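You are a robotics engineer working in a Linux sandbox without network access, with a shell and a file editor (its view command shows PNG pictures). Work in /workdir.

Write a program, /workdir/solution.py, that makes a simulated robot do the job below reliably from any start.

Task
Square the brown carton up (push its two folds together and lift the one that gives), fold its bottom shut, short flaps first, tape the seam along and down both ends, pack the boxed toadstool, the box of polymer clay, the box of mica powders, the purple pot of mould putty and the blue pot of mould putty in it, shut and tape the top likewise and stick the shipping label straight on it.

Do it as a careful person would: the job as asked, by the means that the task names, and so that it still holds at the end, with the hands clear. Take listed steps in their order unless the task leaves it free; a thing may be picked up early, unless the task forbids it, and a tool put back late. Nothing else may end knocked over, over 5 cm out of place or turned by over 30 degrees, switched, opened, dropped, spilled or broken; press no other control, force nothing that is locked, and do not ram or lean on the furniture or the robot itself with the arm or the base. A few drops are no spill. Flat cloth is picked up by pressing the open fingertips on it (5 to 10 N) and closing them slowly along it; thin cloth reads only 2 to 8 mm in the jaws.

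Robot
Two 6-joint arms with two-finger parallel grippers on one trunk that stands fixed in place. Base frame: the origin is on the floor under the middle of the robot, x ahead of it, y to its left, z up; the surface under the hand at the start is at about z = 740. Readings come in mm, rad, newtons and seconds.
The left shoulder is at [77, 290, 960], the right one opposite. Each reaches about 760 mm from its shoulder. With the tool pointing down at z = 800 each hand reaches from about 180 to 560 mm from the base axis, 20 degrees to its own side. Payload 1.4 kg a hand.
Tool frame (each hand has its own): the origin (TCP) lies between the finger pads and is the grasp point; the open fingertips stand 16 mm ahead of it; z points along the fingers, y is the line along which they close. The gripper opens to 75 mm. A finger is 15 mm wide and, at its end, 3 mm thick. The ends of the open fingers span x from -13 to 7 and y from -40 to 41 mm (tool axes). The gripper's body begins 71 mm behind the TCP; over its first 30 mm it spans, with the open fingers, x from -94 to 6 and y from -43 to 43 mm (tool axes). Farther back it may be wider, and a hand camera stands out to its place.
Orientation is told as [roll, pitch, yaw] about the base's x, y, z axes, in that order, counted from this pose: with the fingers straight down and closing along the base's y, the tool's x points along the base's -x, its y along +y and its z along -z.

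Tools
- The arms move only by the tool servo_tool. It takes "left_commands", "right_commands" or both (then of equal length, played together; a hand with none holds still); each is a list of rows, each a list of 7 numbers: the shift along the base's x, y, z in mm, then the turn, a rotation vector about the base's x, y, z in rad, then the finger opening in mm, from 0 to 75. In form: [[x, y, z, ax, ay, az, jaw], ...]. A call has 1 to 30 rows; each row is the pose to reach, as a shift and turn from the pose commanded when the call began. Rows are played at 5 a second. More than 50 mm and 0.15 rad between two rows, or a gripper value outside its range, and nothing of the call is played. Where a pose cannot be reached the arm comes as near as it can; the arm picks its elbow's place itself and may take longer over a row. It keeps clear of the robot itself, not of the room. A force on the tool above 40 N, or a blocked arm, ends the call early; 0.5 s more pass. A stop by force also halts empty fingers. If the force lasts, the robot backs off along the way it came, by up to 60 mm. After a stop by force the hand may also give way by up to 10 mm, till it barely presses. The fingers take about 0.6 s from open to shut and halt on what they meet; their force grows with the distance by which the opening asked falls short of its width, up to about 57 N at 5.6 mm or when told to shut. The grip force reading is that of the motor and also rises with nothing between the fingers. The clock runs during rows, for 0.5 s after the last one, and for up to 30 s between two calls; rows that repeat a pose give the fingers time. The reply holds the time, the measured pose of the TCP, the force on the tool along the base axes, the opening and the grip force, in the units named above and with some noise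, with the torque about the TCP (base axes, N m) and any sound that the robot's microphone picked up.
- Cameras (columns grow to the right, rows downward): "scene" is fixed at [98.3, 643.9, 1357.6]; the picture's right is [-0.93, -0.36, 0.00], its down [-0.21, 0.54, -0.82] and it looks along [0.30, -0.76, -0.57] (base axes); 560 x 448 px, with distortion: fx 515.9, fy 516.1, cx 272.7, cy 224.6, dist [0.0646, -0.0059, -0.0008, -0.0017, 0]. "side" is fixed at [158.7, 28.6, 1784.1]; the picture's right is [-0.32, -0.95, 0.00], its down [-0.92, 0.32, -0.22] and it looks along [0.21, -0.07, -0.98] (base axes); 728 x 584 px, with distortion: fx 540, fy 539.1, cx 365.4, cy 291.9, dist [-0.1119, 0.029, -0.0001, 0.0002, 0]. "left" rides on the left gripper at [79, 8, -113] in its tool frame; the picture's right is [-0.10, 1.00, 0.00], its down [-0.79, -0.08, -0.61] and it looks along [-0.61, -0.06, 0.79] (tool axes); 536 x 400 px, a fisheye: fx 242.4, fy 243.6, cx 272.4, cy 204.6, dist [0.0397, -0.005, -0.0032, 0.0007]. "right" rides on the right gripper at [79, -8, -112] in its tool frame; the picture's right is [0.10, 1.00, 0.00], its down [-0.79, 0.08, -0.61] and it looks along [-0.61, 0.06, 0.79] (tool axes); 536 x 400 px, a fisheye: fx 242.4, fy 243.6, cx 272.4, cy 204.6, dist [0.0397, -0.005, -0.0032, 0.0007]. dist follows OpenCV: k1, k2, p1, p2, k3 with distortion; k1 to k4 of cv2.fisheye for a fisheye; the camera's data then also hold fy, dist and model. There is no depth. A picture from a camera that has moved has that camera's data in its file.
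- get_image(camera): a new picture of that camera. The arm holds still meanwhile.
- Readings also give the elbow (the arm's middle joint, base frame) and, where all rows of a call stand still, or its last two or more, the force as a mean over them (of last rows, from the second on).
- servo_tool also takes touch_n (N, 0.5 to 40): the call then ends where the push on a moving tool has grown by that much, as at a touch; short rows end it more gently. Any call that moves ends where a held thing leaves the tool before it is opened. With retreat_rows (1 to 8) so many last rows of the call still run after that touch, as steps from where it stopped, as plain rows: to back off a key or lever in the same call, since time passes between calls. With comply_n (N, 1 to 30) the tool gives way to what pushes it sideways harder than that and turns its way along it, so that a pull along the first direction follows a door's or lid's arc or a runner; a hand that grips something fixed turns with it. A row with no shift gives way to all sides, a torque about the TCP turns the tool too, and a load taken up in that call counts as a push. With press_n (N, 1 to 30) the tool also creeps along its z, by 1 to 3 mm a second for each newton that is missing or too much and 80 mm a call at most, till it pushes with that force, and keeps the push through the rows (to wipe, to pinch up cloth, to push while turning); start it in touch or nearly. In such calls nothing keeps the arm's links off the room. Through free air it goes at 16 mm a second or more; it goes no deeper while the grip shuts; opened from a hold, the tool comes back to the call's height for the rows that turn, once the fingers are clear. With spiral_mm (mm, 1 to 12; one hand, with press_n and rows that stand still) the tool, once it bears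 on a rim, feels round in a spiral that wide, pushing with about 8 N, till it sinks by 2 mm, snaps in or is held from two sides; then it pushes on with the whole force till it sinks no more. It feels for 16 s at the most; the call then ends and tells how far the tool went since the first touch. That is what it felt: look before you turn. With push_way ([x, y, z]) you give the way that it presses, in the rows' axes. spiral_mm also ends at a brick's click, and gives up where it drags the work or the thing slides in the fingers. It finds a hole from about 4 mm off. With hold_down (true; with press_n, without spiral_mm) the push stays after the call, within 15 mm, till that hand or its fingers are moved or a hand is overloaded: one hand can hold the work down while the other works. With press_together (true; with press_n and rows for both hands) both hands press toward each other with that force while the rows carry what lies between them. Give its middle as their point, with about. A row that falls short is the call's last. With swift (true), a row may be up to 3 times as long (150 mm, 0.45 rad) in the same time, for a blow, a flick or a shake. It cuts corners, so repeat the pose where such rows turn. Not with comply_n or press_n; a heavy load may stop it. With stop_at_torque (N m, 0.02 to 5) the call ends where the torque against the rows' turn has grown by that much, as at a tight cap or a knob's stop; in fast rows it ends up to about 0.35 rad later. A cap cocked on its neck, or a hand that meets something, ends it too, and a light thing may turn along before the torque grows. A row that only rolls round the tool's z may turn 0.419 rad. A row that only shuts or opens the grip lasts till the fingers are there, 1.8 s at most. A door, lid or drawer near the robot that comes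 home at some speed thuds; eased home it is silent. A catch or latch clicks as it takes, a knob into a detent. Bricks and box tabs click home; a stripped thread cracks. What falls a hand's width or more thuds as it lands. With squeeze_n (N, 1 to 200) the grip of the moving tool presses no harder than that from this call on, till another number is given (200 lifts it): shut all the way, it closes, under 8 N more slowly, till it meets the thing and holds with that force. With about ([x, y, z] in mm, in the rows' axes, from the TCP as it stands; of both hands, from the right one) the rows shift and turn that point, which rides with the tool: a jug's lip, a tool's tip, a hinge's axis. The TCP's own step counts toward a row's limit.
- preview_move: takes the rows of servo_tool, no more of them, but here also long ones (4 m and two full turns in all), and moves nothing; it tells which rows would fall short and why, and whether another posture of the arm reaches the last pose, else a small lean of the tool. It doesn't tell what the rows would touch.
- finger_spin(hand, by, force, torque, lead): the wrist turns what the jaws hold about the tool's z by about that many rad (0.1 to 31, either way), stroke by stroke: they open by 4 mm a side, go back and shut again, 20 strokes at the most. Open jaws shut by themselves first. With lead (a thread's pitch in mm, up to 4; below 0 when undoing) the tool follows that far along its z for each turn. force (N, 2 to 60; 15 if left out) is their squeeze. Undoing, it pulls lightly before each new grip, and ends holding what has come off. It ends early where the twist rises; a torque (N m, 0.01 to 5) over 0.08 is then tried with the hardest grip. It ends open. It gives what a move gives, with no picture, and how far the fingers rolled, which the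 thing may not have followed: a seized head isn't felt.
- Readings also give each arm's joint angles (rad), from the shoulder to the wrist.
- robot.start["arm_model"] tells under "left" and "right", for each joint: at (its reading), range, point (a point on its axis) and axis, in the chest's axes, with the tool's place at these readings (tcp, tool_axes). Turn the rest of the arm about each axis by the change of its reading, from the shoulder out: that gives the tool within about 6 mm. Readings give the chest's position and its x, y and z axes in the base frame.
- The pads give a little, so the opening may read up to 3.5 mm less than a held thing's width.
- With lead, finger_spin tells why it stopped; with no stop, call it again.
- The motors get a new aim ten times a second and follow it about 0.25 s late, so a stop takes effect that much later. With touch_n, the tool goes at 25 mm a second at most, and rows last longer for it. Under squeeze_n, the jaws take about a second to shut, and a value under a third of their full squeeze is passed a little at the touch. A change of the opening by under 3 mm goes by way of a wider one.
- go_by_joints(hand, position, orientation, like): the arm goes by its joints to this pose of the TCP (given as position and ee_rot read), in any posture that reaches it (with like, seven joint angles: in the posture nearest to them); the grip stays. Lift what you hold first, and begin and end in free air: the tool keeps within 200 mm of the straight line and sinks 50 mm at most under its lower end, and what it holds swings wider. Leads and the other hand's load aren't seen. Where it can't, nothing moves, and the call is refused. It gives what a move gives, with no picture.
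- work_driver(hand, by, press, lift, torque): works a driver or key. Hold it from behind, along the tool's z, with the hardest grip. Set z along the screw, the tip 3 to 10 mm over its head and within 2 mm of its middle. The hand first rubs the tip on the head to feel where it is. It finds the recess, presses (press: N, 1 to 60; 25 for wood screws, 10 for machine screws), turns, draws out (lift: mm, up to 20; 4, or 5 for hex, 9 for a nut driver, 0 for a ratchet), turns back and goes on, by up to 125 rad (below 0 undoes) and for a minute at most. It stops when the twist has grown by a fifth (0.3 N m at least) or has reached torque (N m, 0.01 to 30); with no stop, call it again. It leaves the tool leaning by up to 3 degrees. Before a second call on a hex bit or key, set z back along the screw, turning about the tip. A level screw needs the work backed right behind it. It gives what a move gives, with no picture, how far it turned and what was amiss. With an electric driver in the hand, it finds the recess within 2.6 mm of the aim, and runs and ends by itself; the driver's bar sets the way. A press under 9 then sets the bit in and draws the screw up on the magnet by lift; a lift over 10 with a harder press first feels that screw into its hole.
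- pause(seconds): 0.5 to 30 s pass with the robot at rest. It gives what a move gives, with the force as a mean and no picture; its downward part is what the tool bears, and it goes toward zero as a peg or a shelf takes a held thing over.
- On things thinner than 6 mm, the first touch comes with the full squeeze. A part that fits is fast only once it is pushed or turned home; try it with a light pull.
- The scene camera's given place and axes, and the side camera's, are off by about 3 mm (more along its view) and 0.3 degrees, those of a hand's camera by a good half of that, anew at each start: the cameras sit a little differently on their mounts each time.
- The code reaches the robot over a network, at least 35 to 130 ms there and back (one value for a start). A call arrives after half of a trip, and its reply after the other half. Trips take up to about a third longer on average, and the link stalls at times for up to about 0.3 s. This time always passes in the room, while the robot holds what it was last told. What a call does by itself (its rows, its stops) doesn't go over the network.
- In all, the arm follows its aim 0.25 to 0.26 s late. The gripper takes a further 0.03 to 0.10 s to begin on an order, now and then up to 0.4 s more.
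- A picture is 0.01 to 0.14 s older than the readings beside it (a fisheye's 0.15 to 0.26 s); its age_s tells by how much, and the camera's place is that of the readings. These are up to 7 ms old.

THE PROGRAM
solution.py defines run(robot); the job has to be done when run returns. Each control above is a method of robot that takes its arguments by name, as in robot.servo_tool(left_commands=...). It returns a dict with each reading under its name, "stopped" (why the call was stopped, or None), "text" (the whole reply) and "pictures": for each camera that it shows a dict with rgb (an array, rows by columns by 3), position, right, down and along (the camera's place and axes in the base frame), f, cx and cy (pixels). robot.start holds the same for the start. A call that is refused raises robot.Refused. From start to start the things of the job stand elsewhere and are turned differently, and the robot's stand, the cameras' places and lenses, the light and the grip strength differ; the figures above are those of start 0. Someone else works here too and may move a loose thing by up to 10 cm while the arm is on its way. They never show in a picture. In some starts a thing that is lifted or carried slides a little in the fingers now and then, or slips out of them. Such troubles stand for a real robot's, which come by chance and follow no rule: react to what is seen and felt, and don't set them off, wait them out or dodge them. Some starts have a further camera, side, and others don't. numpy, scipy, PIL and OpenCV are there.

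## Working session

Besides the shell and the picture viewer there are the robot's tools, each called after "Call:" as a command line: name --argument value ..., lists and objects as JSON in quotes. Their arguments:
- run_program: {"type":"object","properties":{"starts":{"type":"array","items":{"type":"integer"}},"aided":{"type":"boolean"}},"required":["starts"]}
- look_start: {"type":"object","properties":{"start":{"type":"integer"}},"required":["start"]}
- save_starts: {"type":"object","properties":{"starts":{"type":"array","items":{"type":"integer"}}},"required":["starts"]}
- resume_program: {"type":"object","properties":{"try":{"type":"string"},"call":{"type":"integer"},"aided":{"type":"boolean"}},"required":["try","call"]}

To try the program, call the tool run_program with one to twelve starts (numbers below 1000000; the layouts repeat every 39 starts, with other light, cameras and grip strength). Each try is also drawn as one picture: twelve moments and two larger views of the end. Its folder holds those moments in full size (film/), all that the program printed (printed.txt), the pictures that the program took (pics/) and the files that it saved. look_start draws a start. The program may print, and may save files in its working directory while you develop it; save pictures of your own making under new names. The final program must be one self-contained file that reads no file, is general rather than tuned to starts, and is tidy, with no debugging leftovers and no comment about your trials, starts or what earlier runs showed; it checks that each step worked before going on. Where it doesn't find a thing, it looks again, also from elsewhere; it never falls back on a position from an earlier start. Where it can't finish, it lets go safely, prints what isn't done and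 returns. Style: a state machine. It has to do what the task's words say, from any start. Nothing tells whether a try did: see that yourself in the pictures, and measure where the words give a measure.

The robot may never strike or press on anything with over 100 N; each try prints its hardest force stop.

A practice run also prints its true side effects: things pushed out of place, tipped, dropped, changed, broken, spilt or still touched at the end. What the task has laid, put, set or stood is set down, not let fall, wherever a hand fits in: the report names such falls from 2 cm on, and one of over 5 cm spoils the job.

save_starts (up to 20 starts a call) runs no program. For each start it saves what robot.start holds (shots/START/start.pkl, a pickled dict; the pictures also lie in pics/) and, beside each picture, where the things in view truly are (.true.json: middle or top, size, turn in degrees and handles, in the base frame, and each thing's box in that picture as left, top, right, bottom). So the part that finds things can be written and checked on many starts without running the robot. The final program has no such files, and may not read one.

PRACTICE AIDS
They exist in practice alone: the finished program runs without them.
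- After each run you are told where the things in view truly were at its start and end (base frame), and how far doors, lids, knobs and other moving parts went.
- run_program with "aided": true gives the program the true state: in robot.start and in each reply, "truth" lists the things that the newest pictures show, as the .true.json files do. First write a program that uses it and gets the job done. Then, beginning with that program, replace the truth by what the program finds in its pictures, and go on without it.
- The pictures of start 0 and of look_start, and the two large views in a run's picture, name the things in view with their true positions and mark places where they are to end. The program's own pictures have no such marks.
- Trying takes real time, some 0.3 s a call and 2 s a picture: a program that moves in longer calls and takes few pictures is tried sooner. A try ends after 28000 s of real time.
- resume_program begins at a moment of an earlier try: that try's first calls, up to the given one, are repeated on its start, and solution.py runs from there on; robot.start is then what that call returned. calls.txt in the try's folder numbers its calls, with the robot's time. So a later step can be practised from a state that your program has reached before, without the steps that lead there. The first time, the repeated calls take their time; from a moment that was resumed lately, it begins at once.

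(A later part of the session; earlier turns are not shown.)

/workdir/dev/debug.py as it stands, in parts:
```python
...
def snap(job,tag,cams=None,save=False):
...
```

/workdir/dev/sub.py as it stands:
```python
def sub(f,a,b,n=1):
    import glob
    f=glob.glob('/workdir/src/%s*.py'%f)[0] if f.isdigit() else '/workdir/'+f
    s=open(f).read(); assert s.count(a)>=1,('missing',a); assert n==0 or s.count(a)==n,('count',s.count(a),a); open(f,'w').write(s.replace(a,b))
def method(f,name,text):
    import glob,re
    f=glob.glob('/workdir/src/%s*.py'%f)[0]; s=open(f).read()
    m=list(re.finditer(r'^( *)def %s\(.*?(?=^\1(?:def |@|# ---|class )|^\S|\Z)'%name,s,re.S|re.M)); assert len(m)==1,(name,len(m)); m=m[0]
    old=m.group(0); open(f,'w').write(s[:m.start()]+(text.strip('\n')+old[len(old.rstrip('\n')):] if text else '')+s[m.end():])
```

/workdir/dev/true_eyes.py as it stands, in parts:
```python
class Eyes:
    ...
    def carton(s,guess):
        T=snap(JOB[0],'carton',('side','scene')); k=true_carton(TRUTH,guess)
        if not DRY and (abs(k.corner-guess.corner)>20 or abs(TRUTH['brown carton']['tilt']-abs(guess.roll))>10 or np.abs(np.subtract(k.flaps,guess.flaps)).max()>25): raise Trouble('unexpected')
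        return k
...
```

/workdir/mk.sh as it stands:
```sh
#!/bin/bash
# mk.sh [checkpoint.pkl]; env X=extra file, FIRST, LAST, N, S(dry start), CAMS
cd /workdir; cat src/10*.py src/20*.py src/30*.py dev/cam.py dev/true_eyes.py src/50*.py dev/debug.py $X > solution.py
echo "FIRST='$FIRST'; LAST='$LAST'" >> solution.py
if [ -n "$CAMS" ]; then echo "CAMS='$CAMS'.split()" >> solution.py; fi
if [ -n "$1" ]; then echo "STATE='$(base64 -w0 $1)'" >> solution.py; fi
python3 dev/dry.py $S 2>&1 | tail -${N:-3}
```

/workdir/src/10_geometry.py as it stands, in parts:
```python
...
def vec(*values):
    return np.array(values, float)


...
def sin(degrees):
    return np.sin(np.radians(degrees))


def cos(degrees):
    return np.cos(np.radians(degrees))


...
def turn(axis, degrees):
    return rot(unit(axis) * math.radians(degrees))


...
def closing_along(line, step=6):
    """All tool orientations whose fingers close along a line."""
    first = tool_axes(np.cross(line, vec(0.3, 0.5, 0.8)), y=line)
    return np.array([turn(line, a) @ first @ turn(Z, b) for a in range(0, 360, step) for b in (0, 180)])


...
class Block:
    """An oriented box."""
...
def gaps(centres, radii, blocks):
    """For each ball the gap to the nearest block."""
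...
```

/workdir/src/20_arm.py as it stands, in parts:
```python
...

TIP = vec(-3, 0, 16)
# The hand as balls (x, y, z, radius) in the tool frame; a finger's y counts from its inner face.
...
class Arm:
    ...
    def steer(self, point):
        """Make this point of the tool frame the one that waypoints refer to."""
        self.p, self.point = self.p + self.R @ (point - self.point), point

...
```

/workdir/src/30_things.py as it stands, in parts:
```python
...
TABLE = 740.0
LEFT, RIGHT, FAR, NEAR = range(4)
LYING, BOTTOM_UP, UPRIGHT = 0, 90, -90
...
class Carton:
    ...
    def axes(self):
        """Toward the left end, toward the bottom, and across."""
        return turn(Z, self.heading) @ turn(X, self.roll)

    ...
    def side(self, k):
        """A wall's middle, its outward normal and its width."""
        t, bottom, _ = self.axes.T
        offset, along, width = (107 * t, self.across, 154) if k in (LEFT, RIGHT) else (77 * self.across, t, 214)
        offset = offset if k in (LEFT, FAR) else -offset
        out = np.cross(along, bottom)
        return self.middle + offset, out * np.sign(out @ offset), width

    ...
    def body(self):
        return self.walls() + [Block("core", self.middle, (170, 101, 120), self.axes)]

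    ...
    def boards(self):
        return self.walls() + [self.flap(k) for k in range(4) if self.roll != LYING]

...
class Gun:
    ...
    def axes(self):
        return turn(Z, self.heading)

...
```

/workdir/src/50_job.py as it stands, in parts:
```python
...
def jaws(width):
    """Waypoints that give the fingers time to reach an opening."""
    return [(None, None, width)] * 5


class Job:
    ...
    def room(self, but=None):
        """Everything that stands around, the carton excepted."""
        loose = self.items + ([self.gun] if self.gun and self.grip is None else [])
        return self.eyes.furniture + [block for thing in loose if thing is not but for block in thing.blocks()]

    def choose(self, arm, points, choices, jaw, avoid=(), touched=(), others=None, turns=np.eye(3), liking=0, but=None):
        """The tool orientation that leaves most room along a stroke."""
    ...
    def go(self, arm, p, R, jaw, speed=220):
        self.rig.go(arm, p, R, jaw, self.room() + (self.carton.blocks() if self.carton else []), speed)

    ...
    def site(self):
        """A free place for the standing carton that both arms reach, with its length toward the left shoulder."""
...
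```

```bash
cd /workdir && cat src/30_things.py dev/true_eyes.py dev/debug.py dev/cam.py
```

```text
# ---------------------------------------------------------------- the things of the job

TABLE = 740.0
LEFT, RIGHT, FAR, NEAR = range(4)
LYING, BOTTOM_UP, UPRIGHT = 0, 90, -90


@dataclass
class Carton:
    """The opened carton: its middle, the heading of its length, the angle between its walls, its roll about its
    length, and how far the four flaps at its upper end are folded in."""
    x: float
    y: float
    heading: float
    corner: float = 90.0
    roll: float = LYING
    flaps: tuple = (0.0, 0.0, 0.0, 0.0)
    sealed: bool = False

    @property
    def axes(self):
        """Toward the left end, toward the bottom, and across."""
        return turn(Z, self.heading) @ turn(X, self.roll)

    @property
    def middle(self):
        below = 127 if self.roll > 0 or not self.sealed else 52.5
        return vec(self.x, self.y, TABLE + (75 * sin(self.corner) + 3.5) * cos(self.roll) + below * abs(sin(self.roll)))

    @property
    def across(self):
        """The direction of the short walls."""
        return self.axes @ vec(-cos(self.corner), 0, sin(self.corner)) * (-1 if self.roll < 0 else 1)

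    def frame(self):
        """The middle of the upper end, the direction toward the left end, and that toward the far side."""
        t = self.axes[:, 0]
        return self.middle + 50.5 * Z, t, np.cross(t, Z)

    def side(self, k):
        """A wall's middle, its outward normal and its width."""
        t, bottom, _ = self.axes.T
        offset, along, width = (107 * t, self.across, 154) if k in (LEFT, RIGHT) else (77 * self.across, t, 214)
        offset = offset if k in (LEFT, FAR) else -offset
        out = np.cross(along, bottom)
        return self.middle + offset, out * np.sign(out @ offset), width

    def on_flap(self, k, angle, radius, gap=0.0):
        """A point on the middle line of an upper flap at that angle, and the flap's outward normal."""
        middle, out, _ = self.side(k)
        normal = out * cos(angle) + Z * sin(angle)
        hinge = middle + (47 if k in (LEFT, RIGHT) else 50.5) * Z
        return hinge + radius * (Z * cos(angle) - out * sin(angle)) + gap * normal, normal

    def walls(self):
        bottom = self.axes[:, 1]
        ends = (-50.5 if self.roll == UPRIGHT else -127, 50.5 if self.sealed or self.roll == BOTTOM_UP else 127)
        return [Block("wall", middle + np.mean(ends) * bottom, (4, np.ptp(ends), width),
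                      np.column_stack([out, bottom, np.cross(out, bottom)]))
                for middle, out, width in map(self.side, range(4))]

    def body(self):
        return self.walls() + [Block("core", self.middle, (170, 101, 120), self.axes)]

    def flap(self, k, angle=None):
        middle, normal = self.on_flap(k, self.flaps[k] if angle is None else angle, 38)
        _, out, width = self.side(k)
        along = np.cross(Z, out)
        return Block("flap", middle, (4, width - 6, 76), np.column_stack([normal, along, np.cross(normal, along)]))

    def boards(self):
        return self.walls() + [self.flap(k) for k in range(4) if self.roll != LYING]

    def blocks(self):
        return self.boards() + self.body()[4:]


@dataclass
class Flat:
    """The carton as it lies flat."""
    x: float
    y: float
    heading: float

    def blocks(self):
        return [Block("flat", (self.x, self.y, TABLE + 6), (362, 253, 12), turn(Z, self.heading))]

    def opened(self, corner):
        """What it becomes when its right fold is raised."""
        shift = 75 - 75 * cos(corner)
        return Carton(self.x + shift * cos(self.heading), self.y + shift * sin(self.heading), self.heading, corner)


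@dataclass
class Gun:
    """The tape gun on its side. Its frame has the origin in the roll's middle, x along the handle toward the nose."""
    x: float
    y: float
    heading: float
    GRIP, ROLLER, WEIGHT = vec(-89, -27, -14), vec(105, -60, -1), vec(-19, -12, 0)
    BALLS = np.array([(105, -60, 0, 27), (65, -40, 0, 27), (0, 0, 0, 58), (-130, -27, 0, 20), (-178, -27, 0, 20)], float)

    @property
    def axes(self):
        return turn(Z, self.heading)

    def at(self, point):
        return vec(self.x, self.y, TABLE + 29) + point @ self.axes.T

    def blocks(self):
        parts = (((-125, -27, -4), (130, 22, 34), 0), ((0, 0, 0), (106, 60, 58), 0), ((0, 0, 0), (106, 60, 58), 60),
                 ((0, 0, 0), (106, 60, 58), 120), ((75, -44, 0), (92, 26, 58), -28))
        return [Block("gun", self.at(vec(*middle)), size, turn(Z, self.heading + a)) for middle, size, a in parts]


@dataclass
class Item:
    """A thing to be packed."""
    name: str
    size: tuple
    x: float = 0.0
    y: float = 0.0
    heading: float = 0.0
    level: float = TABLE

    @property
    def round(self):
        return self.size[0] == self.size[1]

    @property
    def top(self):
        return vec(self.x, self.y, self.level + self.size[2])

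    def blocks(self):
        size, turns = (vec(0.95, 0.5, 1) * self.size, (0, 60, 120)) if self.round else (self.size, (0,))
        return [Block(self.name, self.top - self.size[2] / 2 * Z, size, turn(Z, self.heading + a)) for a in turns]


class Eyes:
    def __init__(s,rig):
        s.rig=rig; s.front=320
        s.furniture=[Block('table',(820,0,640),(1000,2000,200)),Block('bar',(0,0,840),(240,900,120)),Block('post',(0,0,1200),(70,70,700)),Block('printer',(710,-285,778),(150,120,76)),Block('board',(810,100,860),(6,420,280),turn(Y,25))]
    def carton(s,guess):
        T=snap(JOB[0],'carton',('side','scene')); k=true_carton(TRUTH,guess)
        if not DRY and (abs(k.corner-guess.corner)>20 or abs(TRUTH['brown carton']['tilt']-abs(guess.roll))>10 or np.abs(np.subtract(k.flaps,guess.flaps)).max()>25): raise Trouble('unexpected')
        return k
    def gun(s,guess):
        snap(JOB[0],'gun',('right',)); return true_gun(TRUTH)
    def gun_in_hand(s,grip):
        g=turn(Y,3).T@grip
        return g,TIP+(Gun.ROLLER-Gun.GRIP)@g
def setup(job):
    T=TRUTH; c=T['brown carton']; t=turn(Z,c['yaw']+180)@X; m=vec(*c['centre'])-75*t
    job.carton=Flat(m[0],m[1],c['yaw']+180); job.gun=job.gun_home=true_gun(T)
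    job.items=[Item(n,tuple(v['size']),*v['centre'][:2],v['yaw']) for n,v in T.items() if n.startswith(('box','pot'))]
    for a in job.rig.arms: a.offset=CAL1[a.side]; a.rest_where_it_is()
import pickle, time, sys, base64, zlib
np.set_printoptions(precision=1,suppress=True,linewidth=200)
CAL1={'left':vec(4,-20,10,-35,0,10)/1000,'right':vec(-18,-8,0,-17,-30,-29)/1000}
TRUTH={}; HEARD=[]; JOB=[None]; COUNT=[0]; DRY=False; CAMS=('scene',)
def note(rig,reply,rows):
    if max(r[2] for r in rows)>.9: HEARD.append('strain %.2f'%max(r[2] for r in rows)); DRY and print(HEARD.pop(),sys._getframe(3).f_code.co_name,sys._getframe(3).f_lineno)
    HEARD.extend(l[7:] if l.startswith('heard') else l[:90] for l in reply['text'].split('\n') if l.startswith(('heard','right hand','left hand','stopped')))
def rated(arm,score,R):
    if DRY: print('  rated',sys._getframe(2).f_code.co_name,arm.side,'%.2f'%score,R[:,2],R[:,0])
    elif score<.3: print('  tight',sys._getframe(2).f_code.co_name,sys._getframe(2).f_lineno,arm.side,'%.2f'%score)
def upd(r):
    seen={}
    for t in r.get('truth',[]):
        n=t['name'].replace('brown carton ','')
        if n in seen and 'pot' in n: n+='2'
        seen[n]=t
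    TRUTH.update(seen); return seen
def true_gun(T):
    g=T['red tape gun']; p=vec(*g['centre'])+turn(Z,g['yaw'])@vec(37,9,0); return Gun(p[0],p[1],g['yaw'])
def true_carton(T,guess):
    if DRY: return guess
    c=T['brown carton']; k=replace(guess,x=0,y=0,heading=(c['yaw']+180)%360,corner=T['left wall']['now'])
    m=vec(*c['centre'])+76.5*k.across*(-1 if k.roll<0 else 1)
    end=' top flap' if k.roll<0 else ' bottom flap'; names=('left','right')+(('front','back') if k.roll<0 else ('back','front'))
    return replace(k,x=m[0],y=m[1],flaps=tuple(T.get(n+end,{'now':0})['now'] for n in names) if k.roll else guess.flaps)
def snap(job,tag,cams=None,save=False):
    if DRY: return {}
    seen={}
    for c in cams or CAMS:
        r=job.rig.robot.get_image(camera=c); seen.update(upd(r))
        cv2.imwrite(f's{COUNT[0]:02d}_{tag}_{c}.png',r['pictures'][c]['rgb'][...,::-1])
    c=seen.get('brown carton')
    print(COUNT[0],tag,' '.join('%s=%.0f'%(''.join(w[0] for w in n.split()[:2]),t['now']) for n,t in sorted(seen.items()) if abs(t.get('now',0))>2.5 and n not in('back wall','right wall')), ('(%d,%d,%d|%d,%d)'%(*c['centre'],c['yaw']+180,c['tilt'])) if c else '', *['%s(%d,%d,%d)w%.0f'%(a.side[0],*np.round(a.pose()[0]-a.p),a.width) for a in job.rig.arms],'+'.join(HEARD).replace(', ',''))
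    COUNT[0]+=1; HEARD.clear()
    return seen
class Counted:
    def __init__(s,robot,n,first):
        s._r=robot; s.n=n; s.start={**first,**robot.start}; s.Refused=robot.Refused
    def __getattr__(s,k):
        f=getattr(s._r,k)
        def g(*a,**kw): s.n+=1; return f(*a,**kw)
        return g
def pack_state(o):
    import io
    class P(pickle.Pickler):
        def persistent_id(s,x):
            if isinstance(x,Counted): return 'robot'
            if isinstance(x,type) and x.__module__==Job.__module__: return x.__name__
    b=io.BytesIO(); P(b).dump(o); return zlib.compress(b.getvalue())
def unpack_state(data,robot):
    import io
    class U(pickle.Unpickler):
        def persistent_load(s,k): return robot if k=='robot' else globals()[k]
    return U(io.BytesIO(zlib.decompress(data))).load()
def checkpoint(job,name):
    if DRY: return
    n=job.rig.robot.n; open(f'ck_{n}.pkl','wb').write(pack_state((job,name,n,TRUTH,COUNT[0]))); print('CK',n,name)
def begin(robot):
    robot=Counted(robot,0,{})
    if 'STATE' in globals():
        job,name,robot.n,T,COUNT[0]=unpack_state(base64.b64decode(STATE),robot); TRUTH.update(T)
    else:
        upd(robot.start); job=Job(robot); setup(job); name='ready_gun'
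    JOB[0]=job
    return job,name
def run(robot):
    job,name=begin(robot); state=getattr(job,globals().get('FIRST') or name)
    while state and state.__name__!=globals().get('LAST'):
        try: state=state()
        except Trouble as e:
            import traceback; print('TROUBLE',e,[(f.name,f.lineno) for f in traceback.extract_tb(e.__traceback__)[1:]]); return
        checkpoint(job,state.__name__ if state else None)
import numpy as np, cv2


class View:
    """One picture with its camera."""

    def __init__(self, picture):
        self.rgb = np.ascontiguousarray(picture["rgb"])
        self.p = np.array(picture["position"], float)
        u, _, vt = np.linalg.svd(np.column_stack([picture[k] for k in ("right", "down", "along")]))
        self.R = u @ vt
        self.f = np.array([picture["f"], picture.get("fy", picture["f"])], float)
        self.c = np.array([picture["cx"], picture["cy"]], float)
        self.dist = np.r_[np.array(picture.get("dist", []), float), np.zeros(5)][:5]
        self.fisheye = picture.get("model") == "fisheye"

    def project(self, points):
        """Pixels of points of the base frame; far outside the picture for what the lens cannot see."""
        c = (np.asarray(points, float) - self.p) @ self.R
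        k = self.dist
        if self.fisheye:
            r = np.hypot(c[..., 0], c[..., 1]) + 1e-9
            t = np.arctan2(r, c[..., 2])
            t2 = t * t
            uv = c[..., :2] * (t * (1 + t2 * (k[0] + t2 * (k[1] + t2 * (k[2] + t2 * k[3])))) / r)[..., None]
            bad = t > 1.5
        else:
            depth = np.maximum(c[..., 2], 1e-3)
            x, y = c[..., 0] / depth, c[..., 1] / depth
            r2 = x * x + y * y
            bad = r2 > 2
            r2 = np.minimum(r2, 2)
            gain = 1 + r2 * (k[0] + r2 * (k[1] + r2 * k[4]))
            uv = np.stack([x * gain + 2 * k[2] * x * y + k[3] * (r2 + 2 * x * x),
                           y * gain + k[2] * (r2 + 2 * y * y) + 2 * k[3] * x * y], -1)
        return np.where(bad[..., None], -1e4, uv * self.f + self.c)

    def rays(self, pixels):
        uv = ((np.asarray(pixels, float) - self.c) / self.f).reshape(-1, 1, 2)
        if self.fisheye:
            xy = cv2.fisheye.undistortPoints(uv, np.eye(3), self.dist[:4])
        else:
            xy = cv2.undistortPoints(uv, np.eye(3), self.dist)
        d = np.c_[xy.reshape(-1, 2), np.ones(len(xy))] @ self.R.T
        return d / np.linalg.norm(d, axis=1, keepdims=True)

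    def on_level(self, pixels, z):
        d = self.rays(pixels)
        return self.p + d * ((z - self.p[2]) / d[:, 2:])

    def sample(self, points, image=None):
        uv = self.project(points).astype(np.float32)
        return cv2.remap(self.rgb if image is None else image, uv[..., 0], uv[..., 1], cv2.INTER_LINEAR)
```

```bash
cd /workdir && cat src/50_job.py
```

```text
# ---------------------------------------------------------------- the job

def likeness(choices, R):
    """1 for the same orientation, 0 for a quarter turn away."""
    return (np.einsum("nij,ij->n", choices, R) - 1) / 2


def pushing(force):
    """A waypoint that only changes the push."""
    return None, None, None, force


def jaws(width):
    """Waypoints that give the fingers time to reach an opening."""
    return [(None, None, width)] * 5


class Job:
    """The state machine. Each state is a method that returns the next one."""

    def __init__(self, robot):
        self.rig = Rig(robot)
        self.left, self.right = self.rig.arms
        self.eyes = Eyes(self.rig)
        self.carton = self.gun = self.gun_home = self.grip = None
        self.items, self.packed = [], []

    # ------------------------------------------------------------ planning

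    def room(self, but=None):
        """Everything that stands around, the carton excepted."""
        loose = self.items + ([self.gun] if self.gun and self.grip is None else [])
        return self.eyes.furniture + [block for thing in loose if thing is not but for block in thing.blocks()]

    def choose(self, arm, points, choices, jaw, avoid=(), touched=(), others=None, turns=np.eye(3), liking=0, but=None):
        """The tool orientation that leaves most room along a stroke."""
        score = arm.rate(np.reshape(points, (-1, 3)), turns @ choices[:, None], jaw, self.room(but) + list(avoid),
                         touched, others)
        best = (score + liking).argmax()
        rated(arm, score[best], choices[best])  # DEBUG
        if score[best] < -5:
            raise Trouble(f"the {arm.side} hand finds no posture for its work")
        return choices[best]

    def go(self, arm, p, R, jaw, speed=220):
        self.rig.go(arm, p, R, jaw, self.room() + (self.carton.blocks() if self.carton else []), speed)

    def stand_back(self, *arms):
        for arm in arms:
            arm.steer(TIP)
            self.go(arm, vec(330, arm.sign * 330, 1010), tool_axes(vec(0.6, -0.2 * arm.sign, -1), x=-X), 75)

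    def site(self):
        """A free place for the standing carton that both arms reach, with its length toward the left shoulder."""
        x, y = np.mgrid[240:580:10, -340:40:10].reshape(2, -1)
        c = np.column_stack([x, y, np.full(x.shape, TABLE + 20)])
        to_left, to_right = ((arm.base - c) * vec(1, 1, 0) for arm in self.rig.arms)
        t = unit(to_left)
        a, b = np.mgrid[-1:1:7j, -1:1:7j].reshape(2, -1, 1, 1)
        outline = c + a * 110 * t + b * 92 * np.cross(t, Z)
        free = gaps(outline, 0, [block for block in self.room() if block.name != "table"]).min(0)
        inside = outline[..., 0].min(0) - self.eyes.front
        cost = (np.hypot(norm(to_left) - 545, 0.5 * (norm(to_right) - 420))
                + 3 * np.maximum(35 - free, 0) + 10 * np.maximum(15 - free, 0) + 10 * np.maximum(12 - inside, 0))
        best = cost.argmin()
        return dict(x=x[best], y=y[best], heading=math.degrees(math.atan2(t[best, 1], t[best, 0])))

    # ------------------------------------------------------------ the carton

    def square(self):
        """Pushes the two folds together, lifts the right one, and bends the walls past square so that they stay.

        The carton only gives if each fold is pushed at the height of its crease. So one finger of each hand stands on
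        the table, and the jaws are opened till the tip of the other one is at that height."""
        flat, left, right, move = self.carton, self.left, self.right, self.rig.move
        t = turn(Z, flat.heading) @ X
        n = np.cross(t, Z)
        c, shift = vec(flat.x, flat.y, TABLE), -45 * t

        def fold(angle):
            return c - (30 + 150 * cos(angle)) * t + (3.5 + 150 * sin(angle)) * Z

        stop = c + 187 * t + 3.5 * Z
        leans = np.mgrid[20:36:5, 0:41:5].reshape(2, -1).T
        for arm, height, stroke in ((left, 3.5, [stop + 6 * Z, stop + shift + 15 * Z]),
                                    (right, 9, [fold(2) + 6 * Z - 8 * t, fold(60), fold(90), fold(135) + shift])):
            ahead = -arm.sign * t
            choices = np.array([turn(t, -back) @ tool_axes(ahead * sin(out) - Z * cos(out), x=0.25 * ahead * (back > 0) - n)
                                for out, back in leans])
            R = self.choose(arm, stroke, choices, 0, liking=(leans[:, 0] - leans[:, 1]) / 100)
            jaw = max(0, height / abs(R[2, 1]) - 6)
            arm.steer(vec(5 if R[2, 0] < -0.02 else -3, -arm.sign * (jaw / 2 + 3), 16))
            self.go(arm, stroke[0] + 50 * Z, R, jaw)
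        move({left: [(stop + 8 * Z,)], right: [(fold(2) - 8 * t + 8 * Z,)]})
        move({left: [(stop - 2 * Z, None, None, -6 * Z), pushing(-6 * Z - 4 * t)],
              right: [(fold(2) - 8 * t, None, None, -3.5 * Z), (fold(2) + 7 * t, None, None, 8 * t - 3.5 * Z)]}, speed=15)
        snap(self, "push")  # DEBUG
        c = c + right.pose()[0] - fold(2)
        for steps in (((10, 8), (12, 22), (14, 22), (22, 13), (35, 7), (50, 5)), ((63, 4), (77, 3), (90, 3))):
            move({left: [pushing(-6 * Z - 0.85 * force * t) for _, force in steps],
                  right: [(fold(a), None, None, force * t - a / 30 * Z) for a, force in steps]}, speed=40)
            snap(self, "up")  # DEBUG
        move({left: [(stop + 15 * Z, None, None, -2 * t), (stop + shift + 15 * Z, None, None, -5 * t), pushing(NO_PUSH)],
              right: [(), (right.p + shift,)]}, speed=40)
        move({left: [(left.p + 20 * t + 50 * Z,), (left.p + 130 * t + 150 * Z,)]})
        move({right: [(fold(a) + shift, None, None, 2 * t - 3 * Z) for a in range(99, 136, 9)]}, speed=60)
        snap(self, "over")  # DEBUG
        move({right: [(fold(a) + shift, None, None, NO_PUSH) for a in range(120, 79, -10)]
              + [(fold(80) + shift + 40 * Z - 20 * t,)]}, speed=80)
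        self.carton = self.eyes.carton(replace(flat, x=c[0] + shift[0], y=c[1] + shift[1]).opened(80))
        return self.stand_bottom_up

    def carry(self, goal):
        """Takes the carton between both hands and sets it down in another pose."""
        start, left, right = self.carton, self.left, self.right
        around = [block for block in self.room() if block.name != "table"]
        poses = [replace(start, **{name: getattr(start, name) * (1 - s) + getattr(goal, name) * s
                                   for name in ("x", "y", "heading", "roll")}) for s in np.linspace(0, 1, 7)]
        middles = []
        for pose in poses:
            corners = np.concatenate([wall.corners() for wall in pose.walls()])
            points = (corners[:, None] + corners) / 2
            lift = next((h for h in range(14, 70, 8) if gaps(points + h * Z, 0, around).min() > 12), 70)
            middles.append(pose.middle + lift * Z)
        middles, outs = np.array(middles), np.array([pose.axes[:, 0] for pose in poses])
        turns = {left: np.array([pose.axes @ start.axes.T for pose in poses]),
                 right: np.array([turn(Z, pose.heading - start.heading) for pose in poses])}
        slants = range(0, 180, 15) if start.sealed else range(-30, 31, 10)
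        choices = {left: np.concatenate([closing_along(turn(outs[0], a) @ start.axes[:, 2]) for a in slants]),
                   right: ANY_WAY}
        paths = {}
        for arm, jaw in ((left, 66), (right, 0)):
            arm.steer(TIP)
            out = arm.sign * outs
            spot = arm.sign * vec(113, 0, 0.6 * (start.corner - 90))
            points = middles + [pose.axes @ spot for pose in poses]
            first, last = (pose.middle + pose.axes @ spot for pose in (start, poses[-1]))
            inward = -choices[arm][:, :, 2] @ out[0]
            fit = inward > 0.3
            R = self.choose(arm, [first + 20 * out[0], *points[2:5:2], last + 20 * out[-1]], choices[arm][fit], jaw,
                            turns=turns[arm][::2],
                            liking=0.3 * inward[fit] + np.minimum(arm.rate(first[None], choices[arm][fit, None], jaw, [],
                                                                           start.blocks()), 1))
            self.go(arm, first + 25 * out[0], R, jaw)
            paths[arm] = ([(first,), pushing(-7 * out[0])]
                          + [(p, B @ R, None, -7 * o) for p, B, o in zip(points, turns[arm], out)]
                          + [(last - 3 * Z,), pushing(NO_PUSH), (last + 28 * out[-1],)])
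        self.rig.move({arm: path[:3] for arm, path in paths.items()}, speed=30)
        self.rig.move({arm: path[3:-3] for arm, path in paths.items()}, speed=70)
        snap(self, "carried")  # DEBUG
        self.rig.move({arm: path[-3:] for arm, path in paths.items()}, speed=30)
        self.carton = self.eyes.carton(goal)

    def stand_bottom_up(self):
        self.carry(replace(self.carton, roll=BOTTOM_UP, **self.site()))
        return self.fold_short_flaps

    def fold_short_flaps(self):
        """Bends both short flaps in at once, so far that they stay nearly level."""
        carton, left, right = self.carton, self.left, self.right
        angles = (min(*carton.flaps[:2], 0) - 18, 40, 90, 138)
        _, t, n = carton.frame()
        to_acute = n * np.clip(300 * carton.across @ t, -30, 30)

        def tip(arm, angle):
            p, normal = replace(carton, corner=90).on_flap(LEFT if arm is left else RIGHT, angle, 62 - max(angle, 0) / 20, 6)
            return p + (0.2 if arm is left else -1) * to_acute, -normal * max(angle, 0) / 28

        axes = {left: [], right: []}
        for angle in angles[::-1]:
            bent = replace(carton, corner=90 if angle > 0 else carton.corner, flaps=(angle, angle, 0, 0)).boards()
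            others = None
            for arm, jaw, choices in ((left, 44, closing_along(n)), (right, 0, ANY_WAY)):
                p = tip(arm, angle)[0]
                half = Block("half", carton.middle - 90 * t, (200, 900, 900), turn(Z, carton.heading))
                R = self.choose(arm, p, choices, jaw, [half] * (arm is left), bent, others,
                                liking=2 * likeness(choices, axes[arm][0]) if axes[arm] else 0)
                axes[arm].insert(0, R)
                others = arm.balls(arm.angles(p, R), jaw)
        paths = {}
        for arm, jaw in ((left, 44), (right, 0)):
            self.go(arm, tip(arm, angles[0])[0], axes[arm][0], jaw)
            fine = np.linspace(angles[0], angles[-1], 13)
            between = Slerp(angles, Rotation.from_matrix(axes[arm]))(fine).as_matrix()
            paths[arm] = [(tip(arm, a)[0], R, None, tip(arm, a)[1]) for a, R in zip(fine, between)]
        self.rig.move(paths, speed=50)
        snap(self, "bent")  # DEBUG
        self.rig.move({arm: [(p, R, None, NO_PUSH) for p, R, *_ in path[:3:-1]] for arm, path in paths.items()}, speed=70)
        self.stand_back(left, right)
        self.carton = self.eyes.carton(replace(carton, flaps=(76, 76, 0, 0)))
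        return self.fold_long_flaps

    def fold_long_flaps(self):
        """Shuts the long flaps over the short ones; ends with the left hand holding both down."""
        carton, left, right, move = self.carton, self.left, self.right, self.rig.move
        top, t, n = carton.frame()

        between = top - 32 * carton.across - 13 * Z
        R = self.choose(right, [between, between + 45 * Z], closing_along(carton.side(LEFT)[1], 3), 75,
                        [carton.flap(FAR, a) for a in (0, 20, 40)] + [carton.flap(NEAR)])
        self.go(right, between + 45 * Z, R, 75)
        move({right: [(between, None, None, -3 * Z)]}, speed=40)
        snap(self, "pressed")  # DEBUG

        pad, angles = vec(-3, 0, 4), np.linspace(carton.flaps[FAR], 60, 5)
        left.steer(pad)
        corner = np.array([carton.on_flap(FAR, a, 62)[0] + 93 * t for a in angles])
        turns = np.array([turn(-t, a) for a in angles])
        choices = closing_along(n, 5)
        R = self.choose(left, corner, choices, 6, [carton.flap(NEAR, a) for a in (0, 20, 40, 60)], carton.body(),
                        right.balls(), turns, -0.5 * choices[:, :, 2] @ t)
        self.go(left, corner[0] - 45 * turns[0] @ R[:, 2], turns[0] @ R, 45)
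        move({left: [(corner[0],), ()] + jaws(0)}, speed=50)
        move({left: [(corner[i], turns[i] @ R, None, -(i + 1) * Z) for i in range(1, 5)]}, speed=50)
        move({right: [(between + 45 * Z - 10 * n, None, None, NO_PUSH)]})
        snap(self, "far")  # DEBUG

        self.carton = replace(carton, flaps=(88, 88, 60, carton.flaps[NEAR]))
        hinge = carton.on_flap(FAR, 0, 0)[0]
        left.steer(pad + left.R.T @ (hinge - left.p))
        plough = ((-112, 58, 0, 0), (-95, 58, 3, 1), (-80, 56, 6, 2), (-60, 53, 6, 3), (-35, 48, 5, 4), (-22, 30, 4, 6),
                  (-20, 15, 2, 8), (-20, 3, 0, 10))
        way = [(top + out * n + up * Z, None, None, ahead * n - down * Z) for out, up, ahead, down in plough]
        choices = np.array([tool_axes(-Z + lean * n, x=-n) for lean in (0.2, 0.3, 0.4, 0.5)])
        self.go(right, way[0][0], self.choose(right, [w[0] for w in way], choices, 0, liking=-choices[:, :, 2] @ n), 0)
        move({right: way[1:], left: [pushing(-4 * Z - ahead * n) for _, _, ahead, _ in plough[1:]]}, speed=50)
        snap(self, "near")  # DEBUG
        left.steer(pad)
        eased = carton.on_flap(FAR, 35, 62)[0] + 93 * t
        move({right: [pushing(-13 * Z)], left: [(eased, turn(-t, 35) @ R, None, NO_PUSH), *jaws(20), (eased + 40 * t,)]},
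             speed=50)

        self.carton = replace(carton, flaps=(90, 90, 34, 90))
        left.steer(TIP)
        angles = (25, 45, 60, 75, 90)
        way = [carton.on_flap(FAR, a, 66 - a / 8, 5) for a in angles]
        points = np.array([p for p, _ in way]) - 24 * n + 65 * t
        choices = closing_along(n)
        R = self.choose(left, points, choices, 45, (), carton.body(), right.balls(), liking=-choices[:, 2, 2])
        self.go(left, points[0] + 25 * Z, R, 45)
        move({left: [(p, None, None, -normal * (a - 25) / 10) for p, (_, normal), a in zip(points, way, angles)]}, speed=50)
        move({left: [pushing(-9.5 * Z)], right: [pushing(NO_PUSH), (right.p + 40 * Z - 50 * n - 40 * t,)]})
        self.carton = self.eyes.carton(replace(carton, flaps=(90, 90, 90, 90)))
        return self.tape

    # ------------------------------------------------------------ the tape gun

    def take_gun(self, grip):
        """Grips the handle; grip gives the tool's axes in the gun's frame."""
        arm, gun = self.right, self.gun
        arm.steer(TIP)
        self.go(arm, gun.at(Gun.GRIP) + 70 * Z, gun.axes @ grip, 65)
        self.rig.move({arm: [(gun.at(Gun.GRIP),), ()] + jaws(0)}, speed=60)
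        self.grip = grip
        balls = np.column_stack([TIP + (Gun.BALLS[:, :3] - Gun.GRIP) @ grip, Gun.BALLS[:, 3]])
        arm.load = Load(0.45, TIP + (Gun.WEIGHT - Gun.GRIP) @ grip, balls)
        self.rig.move({arm: [(arm.p + 25 * Z,)]}, speed=50)

    def lay_gun(self, gun):
        arm = self.right
        arm.steer(TIP)
        if arm.p[2] > TABLE + 60:
            self.go(arm, gun.at(Gun.GRIP) + 70 * Z, gun.axes @ self.grip, 0, speed=150)
        self.rig.move({arm: [(gun.at(Gun.GRIP) + 25 * Z, gun.axes @ self.grip), (gun.at(Gun.GRIP),)]}, speed=60)
        arm.load, self.grip, self.gun = Load(), None, gun
        self.rig.move({arm: [(), ()] + jaws(65) + [(arm.p + 80 * Z,)]})
        self.gun = self.eyes.gun(gun)

    def ready_gun(self):
        """Turns the gun on the table till the wrist can take it the way that taping needs."""
        arm, gun = self.right, self.gun
        places = [replace(gun, y=gun.y - 30, heading=gun.heading + a) for a in range(0, 100, 5)]
        place = next(p for p in places if arm.slack(arm.angles(p.at(Gun.GRIP), p.axes @ TAPING_GRIP)) > 0.1)
        self.take_gun(PLAIN_GRIP)
        self.lay_gun(place)
        return self.square

    def tape(self):
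        """Rolls one strip up one end, along the seam and down the other end, while the left hand steadies the carton."""
        carton, left, right, move = self.carton, self.left, self.right, self.rig.move
        top, t, n = carton.frame()
        self.take_gun(TAPING_GRIP)
        move({right: [(right.p + 70 * Z,)]})
        right.steer(TIP + (Gun.ROLLER - Gun.GRIP) @ self.grip)

        def roller(along, up, tilt, ahead=0.0, down=0.0):
            nose = -t * cos(tilt) - Z * sin(tilt)
            axes = np.column_stack([nose, np.cross(nose, n), -n])
            return top + along * t + up * Z, axes @ self.grip, None, ahead * t - down * Z

        middle, choices = top + 10 * t + 5 * Z, closing_along(n, 3)
        R = self.choose(left, middle, choices, 45, (), carton.body(), liking=-choices[:, 2, 2])
        move({left: [(middle, R)]}, speed=40)
        self.go(right, *roller(-150, -42, 85)[:2], 0, speed=150)
        self.grip, point = self.eyes.gun_in_hand(self.grip)
        right.steer(point)
        move({right: [roller(-140, -42, 85)]})
        snap(self, "gun", save=True)  # DEBUG
        move({right: [roller(-121, -42, 85), roller(-120, -42, 85, 5), (), roller(-120, 0, 85, 5), roller(-118, 10, 85, 2, 0),
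                      roller(-108, 17, 85), roller(-102, 13, 85, 0, 6), roller(-60, 13, 85, 0, 6)],
              left: [(), pushing(-9.5 * Z - 2 * t), (), (), pushing(-9.5 * Z)]}, speed=30)
        snap(self, "begun")  # DEBUG
        stroke = [roller(102, 13, 38, 0, 7), roller(112, 12, 38, -2, 4), roller(120, 0, 38, -5), roller(120, -45, 38, -5)]
        move({left: [pushing(NO_PUSH), (left.p + 30 * Z + 20 * t,)]})
        passing = [right.balls(right.angles(*roller(s, 13, 85 - (s + 60) * 47 / 162)[:2])) for s in range(-60, 125, 20)]
        beside = top + 50 * t + 58 * n + 5 * Z
        R = self.choose(left, beside, ANY_WAY, 0, (), carton.body(), [np.concatenate(part) for part in zip(*passing)],
                        liking=-0.5 * ANY_WAY[:, 2, 2])
        self.go(left, beside + 25 * Z, R, 0)
        move({left: [(beside,), pushing(-9.5 * Z)]}, speed=50)
        snap(self, "beside")  # DEBUG
        move({right: stroke[:1]}, speed=40)
        snap(self, "along")  # DEBUG
        move({right: stroke[1:], left: [(), pushing(-9.5 * Z + 2 * t)]}, speed=30)
        snap(self, "down")  # DEBUG
        move({right: [roller(124, -45, 38), roller(175, -25, 38)], left: [pushing(-9.5 * Z)]}, speed=60)
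        move({left: [pushing(NO_PUSH), (left.p + 40 * Z + 30 * n,)], right: [(), roller(175, 50, 38)]})
        self.lay_gun(self.gun)
        self.carton = self.eyes.carton(replace(carton, sealed=True))
        return self.turn_over if carton.roll == BOTTOM_UP else self.label

    def turn_over(self):
        for roll in (LYING, UPRIGHT):
            self.carry(replace(self.carton, roll=roll, flaps=(0, 0, 0, 0), **self.site()))
        return None


PLAIN_GRIP = turn(Y, -10) @ DOWN
TAPING_GRIP = turn(Y, -15) @ turn(Z, 180) @ DOWN
```

```bash
cd /workdir && cat dev/b2.py dev/off.py dev/dry.py dev/sub.py dev/m.py lib0.py; ls runs/038_start1 runs/040_start1 | head -60
```

```text
exec(open('/workdir/dev/off.py').read())
L.point=vec(-3,0,4)
for s in range(20):
    flat,items=layout(s); k=flat.opened(78); t=k.axes[:,0]; k=replace(k,x=k.x-35*t[0],y=k.y-35*t[1]); n=np.cross(t,Z)
    W=W0+[b for i in items for b in i.blocks()]
    gx=max(flat.x+10,340); gy=min(flat.y+30,300-math.sqrt(545**2-(gx-60)**2)); g=replace(k,x=gx,y=gy,heading=math.degrees(math.atan2(300-gy,60-gx)),roll=90)
    out=[]
    for b in (0,15,30,45):
        best=(-999,)
        for along in (0,30):
          K=closing_along(turn(t,b)@Z,5); sc=[]
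          for u in (0,.33,.66,1):
            c=replace(k,**{a:getattr(k,a)*(1-u)+getattr(g,a)*u for a in('x','y','heading','roll')})
            bend=b*(1-u)+22*u; A=c.axes@turn(X,bend); p=c.side(FAR)[0]+50.5*c.axes[:,1]+A@vec(along,60,0)+Z*20*(0<u<1)
            B=A@(k.axes@turn(X,b)).T; w=c.walls()
            sc.append(L.rate(p[None],(B@K)[:,None],60 if u==0 else 4,W+w[:2]+w[3:]))
          sc=np.min(sc,0); sc[K[:,:,2]@(k.axes@turn(X,b))[:,1]>-.3]=-200; i=sc.argmax()
          best=max(best,(round(sc[i],2),along,round(math.degrees(math.asin(-K[i][:,2]@t))),int(np.sign(K[i][:,0]@t))))
        out.append('%7.2f %2d %3d %2d'%best)
    print('%2d (%3d,%4d,%3d)'%(s,flat.x,flat.y,flat.heading),' |'.join(out))
import sys,pickle; sys.path.insert(0,'/workdir')
exec(open('/workdir/src/10_geometry.py').read()); exec(open('/workdir/src/20_arm.py').read())
np.set_printoptions(precision=2,suppress=True,linewidth=220)
ST=pickle.load(open('/workdir/shots/1/start.pkl','rb'))
L,R=Arm(ST,'left'),Arm(ST,'right')
W0=[Block('table',(800,0,640),(1300,2000,200)),Block('bar',(0,0,840),(240,900,120)),Block('post',(0,0,1200),(70,70,700))]
def gun_axes(t,phi):
    c,s=cos(phi),sin(phi); u=-(t*c+Z*s); v=Z*c-t*s
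    return np.column_stack([u,v,np.cross(u,v)])
XS=(280,330,380,430,480); YS=(50,0,-50,-100,-150,-200,-250)
def show(f,psis):
    print('      '+' | '.join(('psi %d'%p).ljust(4*len(YS)) for p in psis))
    for x in XS: print(x,' ',' | '.join(''.join(('%4d'%(100*v) if v>-.3 else '   .') for v in [f(vec(x,y,0),vec(cos(p),sin(p),0),vec(sin(p),-cos(p),0)) for y in YS]) for p in psis))
exec(open('/workdir/src/30_things.py').read())
from lib0 import truth
def layout(s):
    T={t['name'].replace('brown carton ',''):t for t in truth(s)}
    items=[Item(t['name'],tuple(t['size']),*t['centre'][:2],t['yaw']) for t in truth(s) if t['name'].startswith(('box','pot'))]
    ref={'brown carton':(75,0),'back bottom flap':(-75,89),'front bottom flap':(75,89),'front top flap':(75,-89),'left wall':(105,0),'inside':(75,45)}
    k=next(k for k in ref if k in T)
    if 'yaw' in T[k]: h=T[k]['yaw']+180
    else: a=T[k]['axis']; h=math.degrees(math.atan2(a[1],a[0]))%180
    m=vec(*T[k].get('centre',T[k].get('top')))-turn(Z,h)@vec(*ref[k],0)
    return Flat(m[0],m[1],h),items
import sys,pickle,os,numpy as np,time
sys.path.insert(0,'/workdir'); import solution as S
class Fake:
    class Refused(Exception): pass
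    def __init__(s,n):
        s.start=pickle.load(open(f'/workdir/shots/{n}/start.pkl','rb'))
        from lib0 import truth
        s.start['truth']=truth(n) if not hasattr(S,'STATE') else []; s.r=dict(s.start); s.r['text']='time'
        s.ch={k:S.Chain(s.start,k) for k in ('left','right')}
        s.q={k:np.array(s.start[k+'_joint angles'])[S.Chain.JOINTS] for k in s.ch}; s.cmd={k:s.ch[k].forward(s.q[k])[:2] for k in s.ch}
        if hasattr(S,'STATE'):
            import base64
            for d in S.unpack_state(base64.b64decode(S.STATE),None)[0].rig.arms: s.cmd[d.side]=d.sent; s.r[d.side+"_joint angles"]=np.insert(d.q,2,0)
    def servo_tool(s,**k):
        for a in s.ch:
            if a+'_commands' in k:
                p,R=s.cmd[a]
                for row in k[a+'_commands']:
                    s.cmd[a]=(p+row[:3],S.rot(row[3:6])@R); s.q[a]=s.ch[a].inverse(*s.cmd[a])
                s.r[a+'_joint angles']=np.insert(s.q[a],2,0); s.r[a+'_grip_width']=row[6]; s.r[a+'_position']=s.cmd[a][0]
                s.r[a+'_ee_rot']=S.Rotation.from_matrix(s.cmd[a][1]@S.DOWN).as_euler('xyz'); n=len(k[a+'_commands'])
        s.r['time']+=n/5+.5
        return dict(s.r)
    def pause(s,seconds): s.r['time']+=seconds; return dict(s.r)
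    def get_image(s,camera): return dict(s.r)
    def preview_move(s,**k): return dict(s.r)
    def go_by_joints(s,**k): return dict(s.r)
f=Fake(int(sys.argv[1]) if len(sys.argv)>1 else 1); os.makedirs('/tmp/dry',exist_ok=True); os.chdir('/tmp/dry')
S.DRY=True; S.Eyes.gun=lambda s,g:g
t=time.time(); S.run(f); print('time',f.r['time'],'cpu',time.time()-t)
def sub(f,a,b,n=1):
    import glob
    f=glob.glob('/workdir/src/%s*.py'%f)[0] if f.isdigit() else '/workdir/'+f
    s=open(f).read(); assert s.count(a)>=1,('missing',a); assert n==0 or s.count(a)==n,('count',s.count(a),a); open(f,'w').write(s.replace(a,b))
def method(f,name,text):
    import glob,re
    f=glob.glob('/workdir/src/%s*.py'%f)[0]; s=open(f).read()
    m=list(re.finditer(r'^( *)def %s\(.*?(?=^\1(?:def |@|# ---|class )|^\S|\Z)'%name,s,re.S|re.M)); assert len(m)==1,(name,len(m)); m=m[0]
    old=m.group(0); open(f,'w').write(s[:m.start()]+(text.strip('\n')+old[len(old.rstrip('\n')):] if text else '')+s[m.end():])
import sys,glob
import os; os.path.exists(sys.argv[1]) and os.remove(sys.argv[1])
from PIL import Image,ImageDraw
# usage: m.py out cols scale files...
out=sys.argv[1]; cols=int(sys.argv[2]); sc=float(sys.argv[3]); fs=sys.argv[4:]
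ims=[Image.open(f).convert('RGB') for f in fs]
w=int(max(i.width for i in ims)*sc); h=int(max(i.height for i in ims)*sc)
W=Image.new('RGB',(w*cols,h*((len(ims)+cols-1)//cols)))
for k,(i,f) in enumerate(zip(ims,fs)):
    i=i.resize((int(i.width*sc),int(i.height*sc)),Image.LANCZOS); ImageDraw.Draw(i).text((3,3),f.split('/')[-1],fill=(255,255,0))
    W.paste(i,((k%cols)*w,(k//cols)*h))
W.save(out)
import json,glob,pickle,numpy as np
def truth(s):
    out={}
    for f in sorted(glob.glob(f'shots/{s}/pics/*.true.json')):
        for t in json.load(open(f))['things']:
            k=(t['name'],tuple(t.get('centre',t.get('top'))))
            out[k]={a:b for a,b in t.items() if a!='box'}
    return [out[k] for k in sorted(out)]
runs/038_start1:
calls.txt
ck_23.pkl
ck_34.pkl
film
film.png
pics
printed.txt
s01_push_scene.png
s02_up_scene.png
s03_up_scene.png
s04_over_scene.png
s05_carton_scene.png
s05_carton_side.png
s06_carried_scene.png
s07_carton_scene.png
s07_carton_side.png
solution.py

runs/040_start1:
calls.txt
ck_36.pkl
film
film.png
pics
printed.txt
s06_carried_scene.png
s07_carton_scene.png
s07_carton_side.png
s08_bent_scene.png
s09_carton_scene.png
s09_carton_side.png
solution.py
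```

View /workdir/start0/pics/000_scene.png

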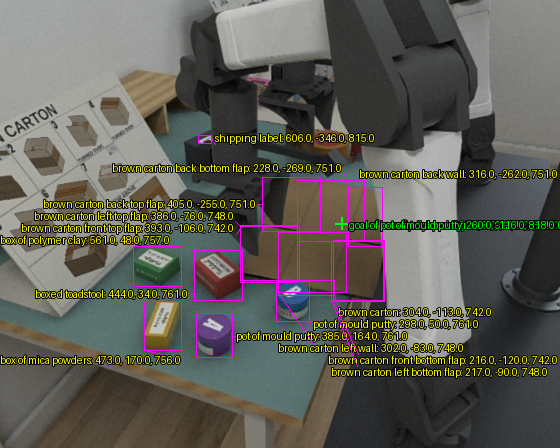

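```bash
cd /workdir && cat > /tmp/ed.py <<'EOF'
import sys; sys.path.insert(0,'/workdir/dev')
from sub import *
sub('30','LYING, BOTTOM_UP, UPRIGHT = 0, 90, -90','LYING, BOTTOM_UP, ON_ITS_BACK, UPRIGHT = 0, 90, 180, 270')
method('30','middle','''
    def middle(self):
        below = 127 if self.roll < ON_ITS_BACK else 52.5
        return vec(self.x, self.y, TABLE + (75 * sin(self.corner) + 3.5) * abs(cos(self.roll)) + below * abs(sin(self.roll)))

    @property
    def up(self):
        """The direction toward the end that is worked on."""
        return self.axes[:, 1] * (1 if self.roll < ON_ITS_BACK else -1)
''')
sub('30','(-1 if self.roll < 0 else 1)','(1 if self.roll < ON_ITS_BACK else -1)')
method('30','on_flap','''
    def on_flap(self, k, angle, radius, gap=0.0):
        """A point on the middle line of an upper flap at that angle, and the flap's outward normal."""
        (middle, out, _), up = self.side(k), self.up
        normal = out * cos(angle) + up * sin(angle)
        hinge = middle + (47 if k in (LEFT, RIGHT) else 50.5) * up
        return hinge + radius * (up * cos(angle) - out * sin(angle)) + gap * normal, normal
''')
method('30','walls','''
    def walls(self):
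        up, ends = self.up, (-127 if self.roll < ON_ITS_BACK else -50.5, 50.5)
        return [Block("wall", middle + np.mean(ends) * up, (4, np.ptp(ends), width),
                      np.column_stack([out, up, np.cross(out, up)])) for middle, out, width in map(self.side, range(4))]
''')
sub('30','along = np.cross(Z, out)','along = np.cross(self.up, out)')
sub('30','for k in range(4) if self.roll != LYING]','for k in range(4)]')
sub('30','''        return self.boards() + self.body()[4:]
''','''        return self.boards() + self.body()[4:]

    def on_the_way(self, goal, count):
        return [replace(self, **{name: getattr(self, name) * (1 - s) + getattr(goal, name) * s
                                 for name in ("x", "y", "heading", "roll")}) for s in np.linspace(0, 1, count)]
''')
sub('dev/debug.py','(-1 if k.roll<0 else 1)','(-1 if k.roll>=180 else 1)')
sub('dev/debug.py',"if k.roll<0 else","if k.roll>=180 else",2)
sub('dev/debug.py',"for n in names) if k.roll else guess.flaps)","for n in names))")
sub('dev/true_eyes.py',"-abs(guess.roll))>10","-min(guess.roll,360-guess.roll))>10")
method('50','stand_bottom_up','''
    def lifts(self, poses):
        """How high the carton has to be raised in each pose to clear what stands around."""
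        around = [block for block in self.room() if block.name != "table"]
        for pose in poses:
            corners = np.concatenate([wall.corners() for wall in pose.walls()])
            points = (corners[:, None] + corners) / 2
            yield next((h for h in range(14, 70, 8) if gaps(points + h * Z, 0, around).min() > 12), 70) * Z

    def stand_up(self):
        """Pinches the upper flap of the end that faces the robot and swings the carton onto its other end."""
        start, arm, move = self.carton, self.left, self.rig.move
        goal = replace(start, roll=start.roll + 90, **self.site())
        poses, bends = start.on_the_way(goal, 7), np.linspace(30, 20, 7)
        turns = np.array([pose.axes @ turn(X, bend) for pose, bend in zip(poses, bends)])
        turns = turns @ turns[0].T
        pinch = np.array([pose.on_flap(FAR, -bend, 60)[0] + 15 * pose.axes[:, 0] for pose, bend in zip(poses, bends)])
        carried = pinch + list(self.lifts(poses))
        first, normal = start.on_flap(FAR, start.flaps[FAR] - 8, 60)[0] + 15 * start.axes[:, 0], start.on_flap(FAR, -30, 0)[1]
        choices = closing_along(normal, 3)
        arm.steer(PAD)
        R = self.choose(arm, [first, *carried[2:5:2], pinch[-1]], choices[choices[:, :, 2] @ start.up < -0.35], 20,
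                        turns=turns[::2])
        self.go(arm, first + 45 * start.up + 10 * Z, R, 60)
        move({arm: [(first,), (pinch[0], None, 20)] + jaws(0)}, speed=40)
        snap(self, "pinched")  # DEBUG
        move({arm: [(p, B @ R) for p, B in zip(carried, turns)]}, speed=70)
        snap(self, "carried")  # DEBUG
        move({arm: [(pinch[-1] - 8 * Z,), (goal.on_flap(FAR, -10, 60)[0] + 15 * goal.axes[:, 0], None, 8)] + jaws(50)
              + [(pinch[-1] + 50 * Z,)]}, speed=40)
        self.carton = self.eyes.carton(goal)
        return self.fold_short_flaps if goal.roll == BOTTOM_UP else self.pack
''')
sub('50','self.stand_bottom_up','self.stand_up')
sub('20','TIP = vec(-3, 0, 16)','TIP, PAD = vec(-3, 0, 16), vec(-3, 0, 4)')
sub('50','pad, angles = vec(-3, 0, 4), np.linspace','angles = np.linspace')
sub('50','steer(pad','steer(PAD',0)
sub('50','''        return None

''','''        return None

    def pack(self):
        return None

    def label(self):
        return None

''')
EOF
python3 /tmp/ed.py; FIRST=stand_up LAST=fold_long_flaps N=20 ./mk.sh runs/038_start1/ck_23.pkl
```

```text
  rated stand_up left 1.07 [ 0.6 -0.7 -0.3] [ 0.6  0.7 -0.4]
  rated fold_short_flaps left 0.48 [ 0.4 -0.3 -0.9] [-0.6  0.6 -0.5]
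  rated fold_short_flaps right 0.48 [-0.   0.6 -0.8] [ 0.4 -0.7 -0.5]
  rated fold_short_flaps left 1.04 [ 0.6 -0.5 -0.6] [-0.5  0.4 -0.8]
  rated fold_short_flaps right 0.89 [ 0.2  0.8 -0.6] [ 0.6 -0.6 -0.6]
  rated fold_short_flaps left 1.19 [ 0.6 -0.5 -0.6] [-0.5  0.4 -0.8]
  rated fold_short_flaps right 1.04 [ 0.3  0.7 -0.6] [ 0.4 -0.7 -0.6]
  rated fold_short_flaps left 1.01 [ 0.6 -0.5 -0.6] [-0.5  0.4 -0.8]
  rated fold_short_flaps right 1.01 [ 0.3  0.7 -0.6] [ 0.4 -0.7 -0.6]
time 58.10000000000001 cpu 2.333127975463867
```

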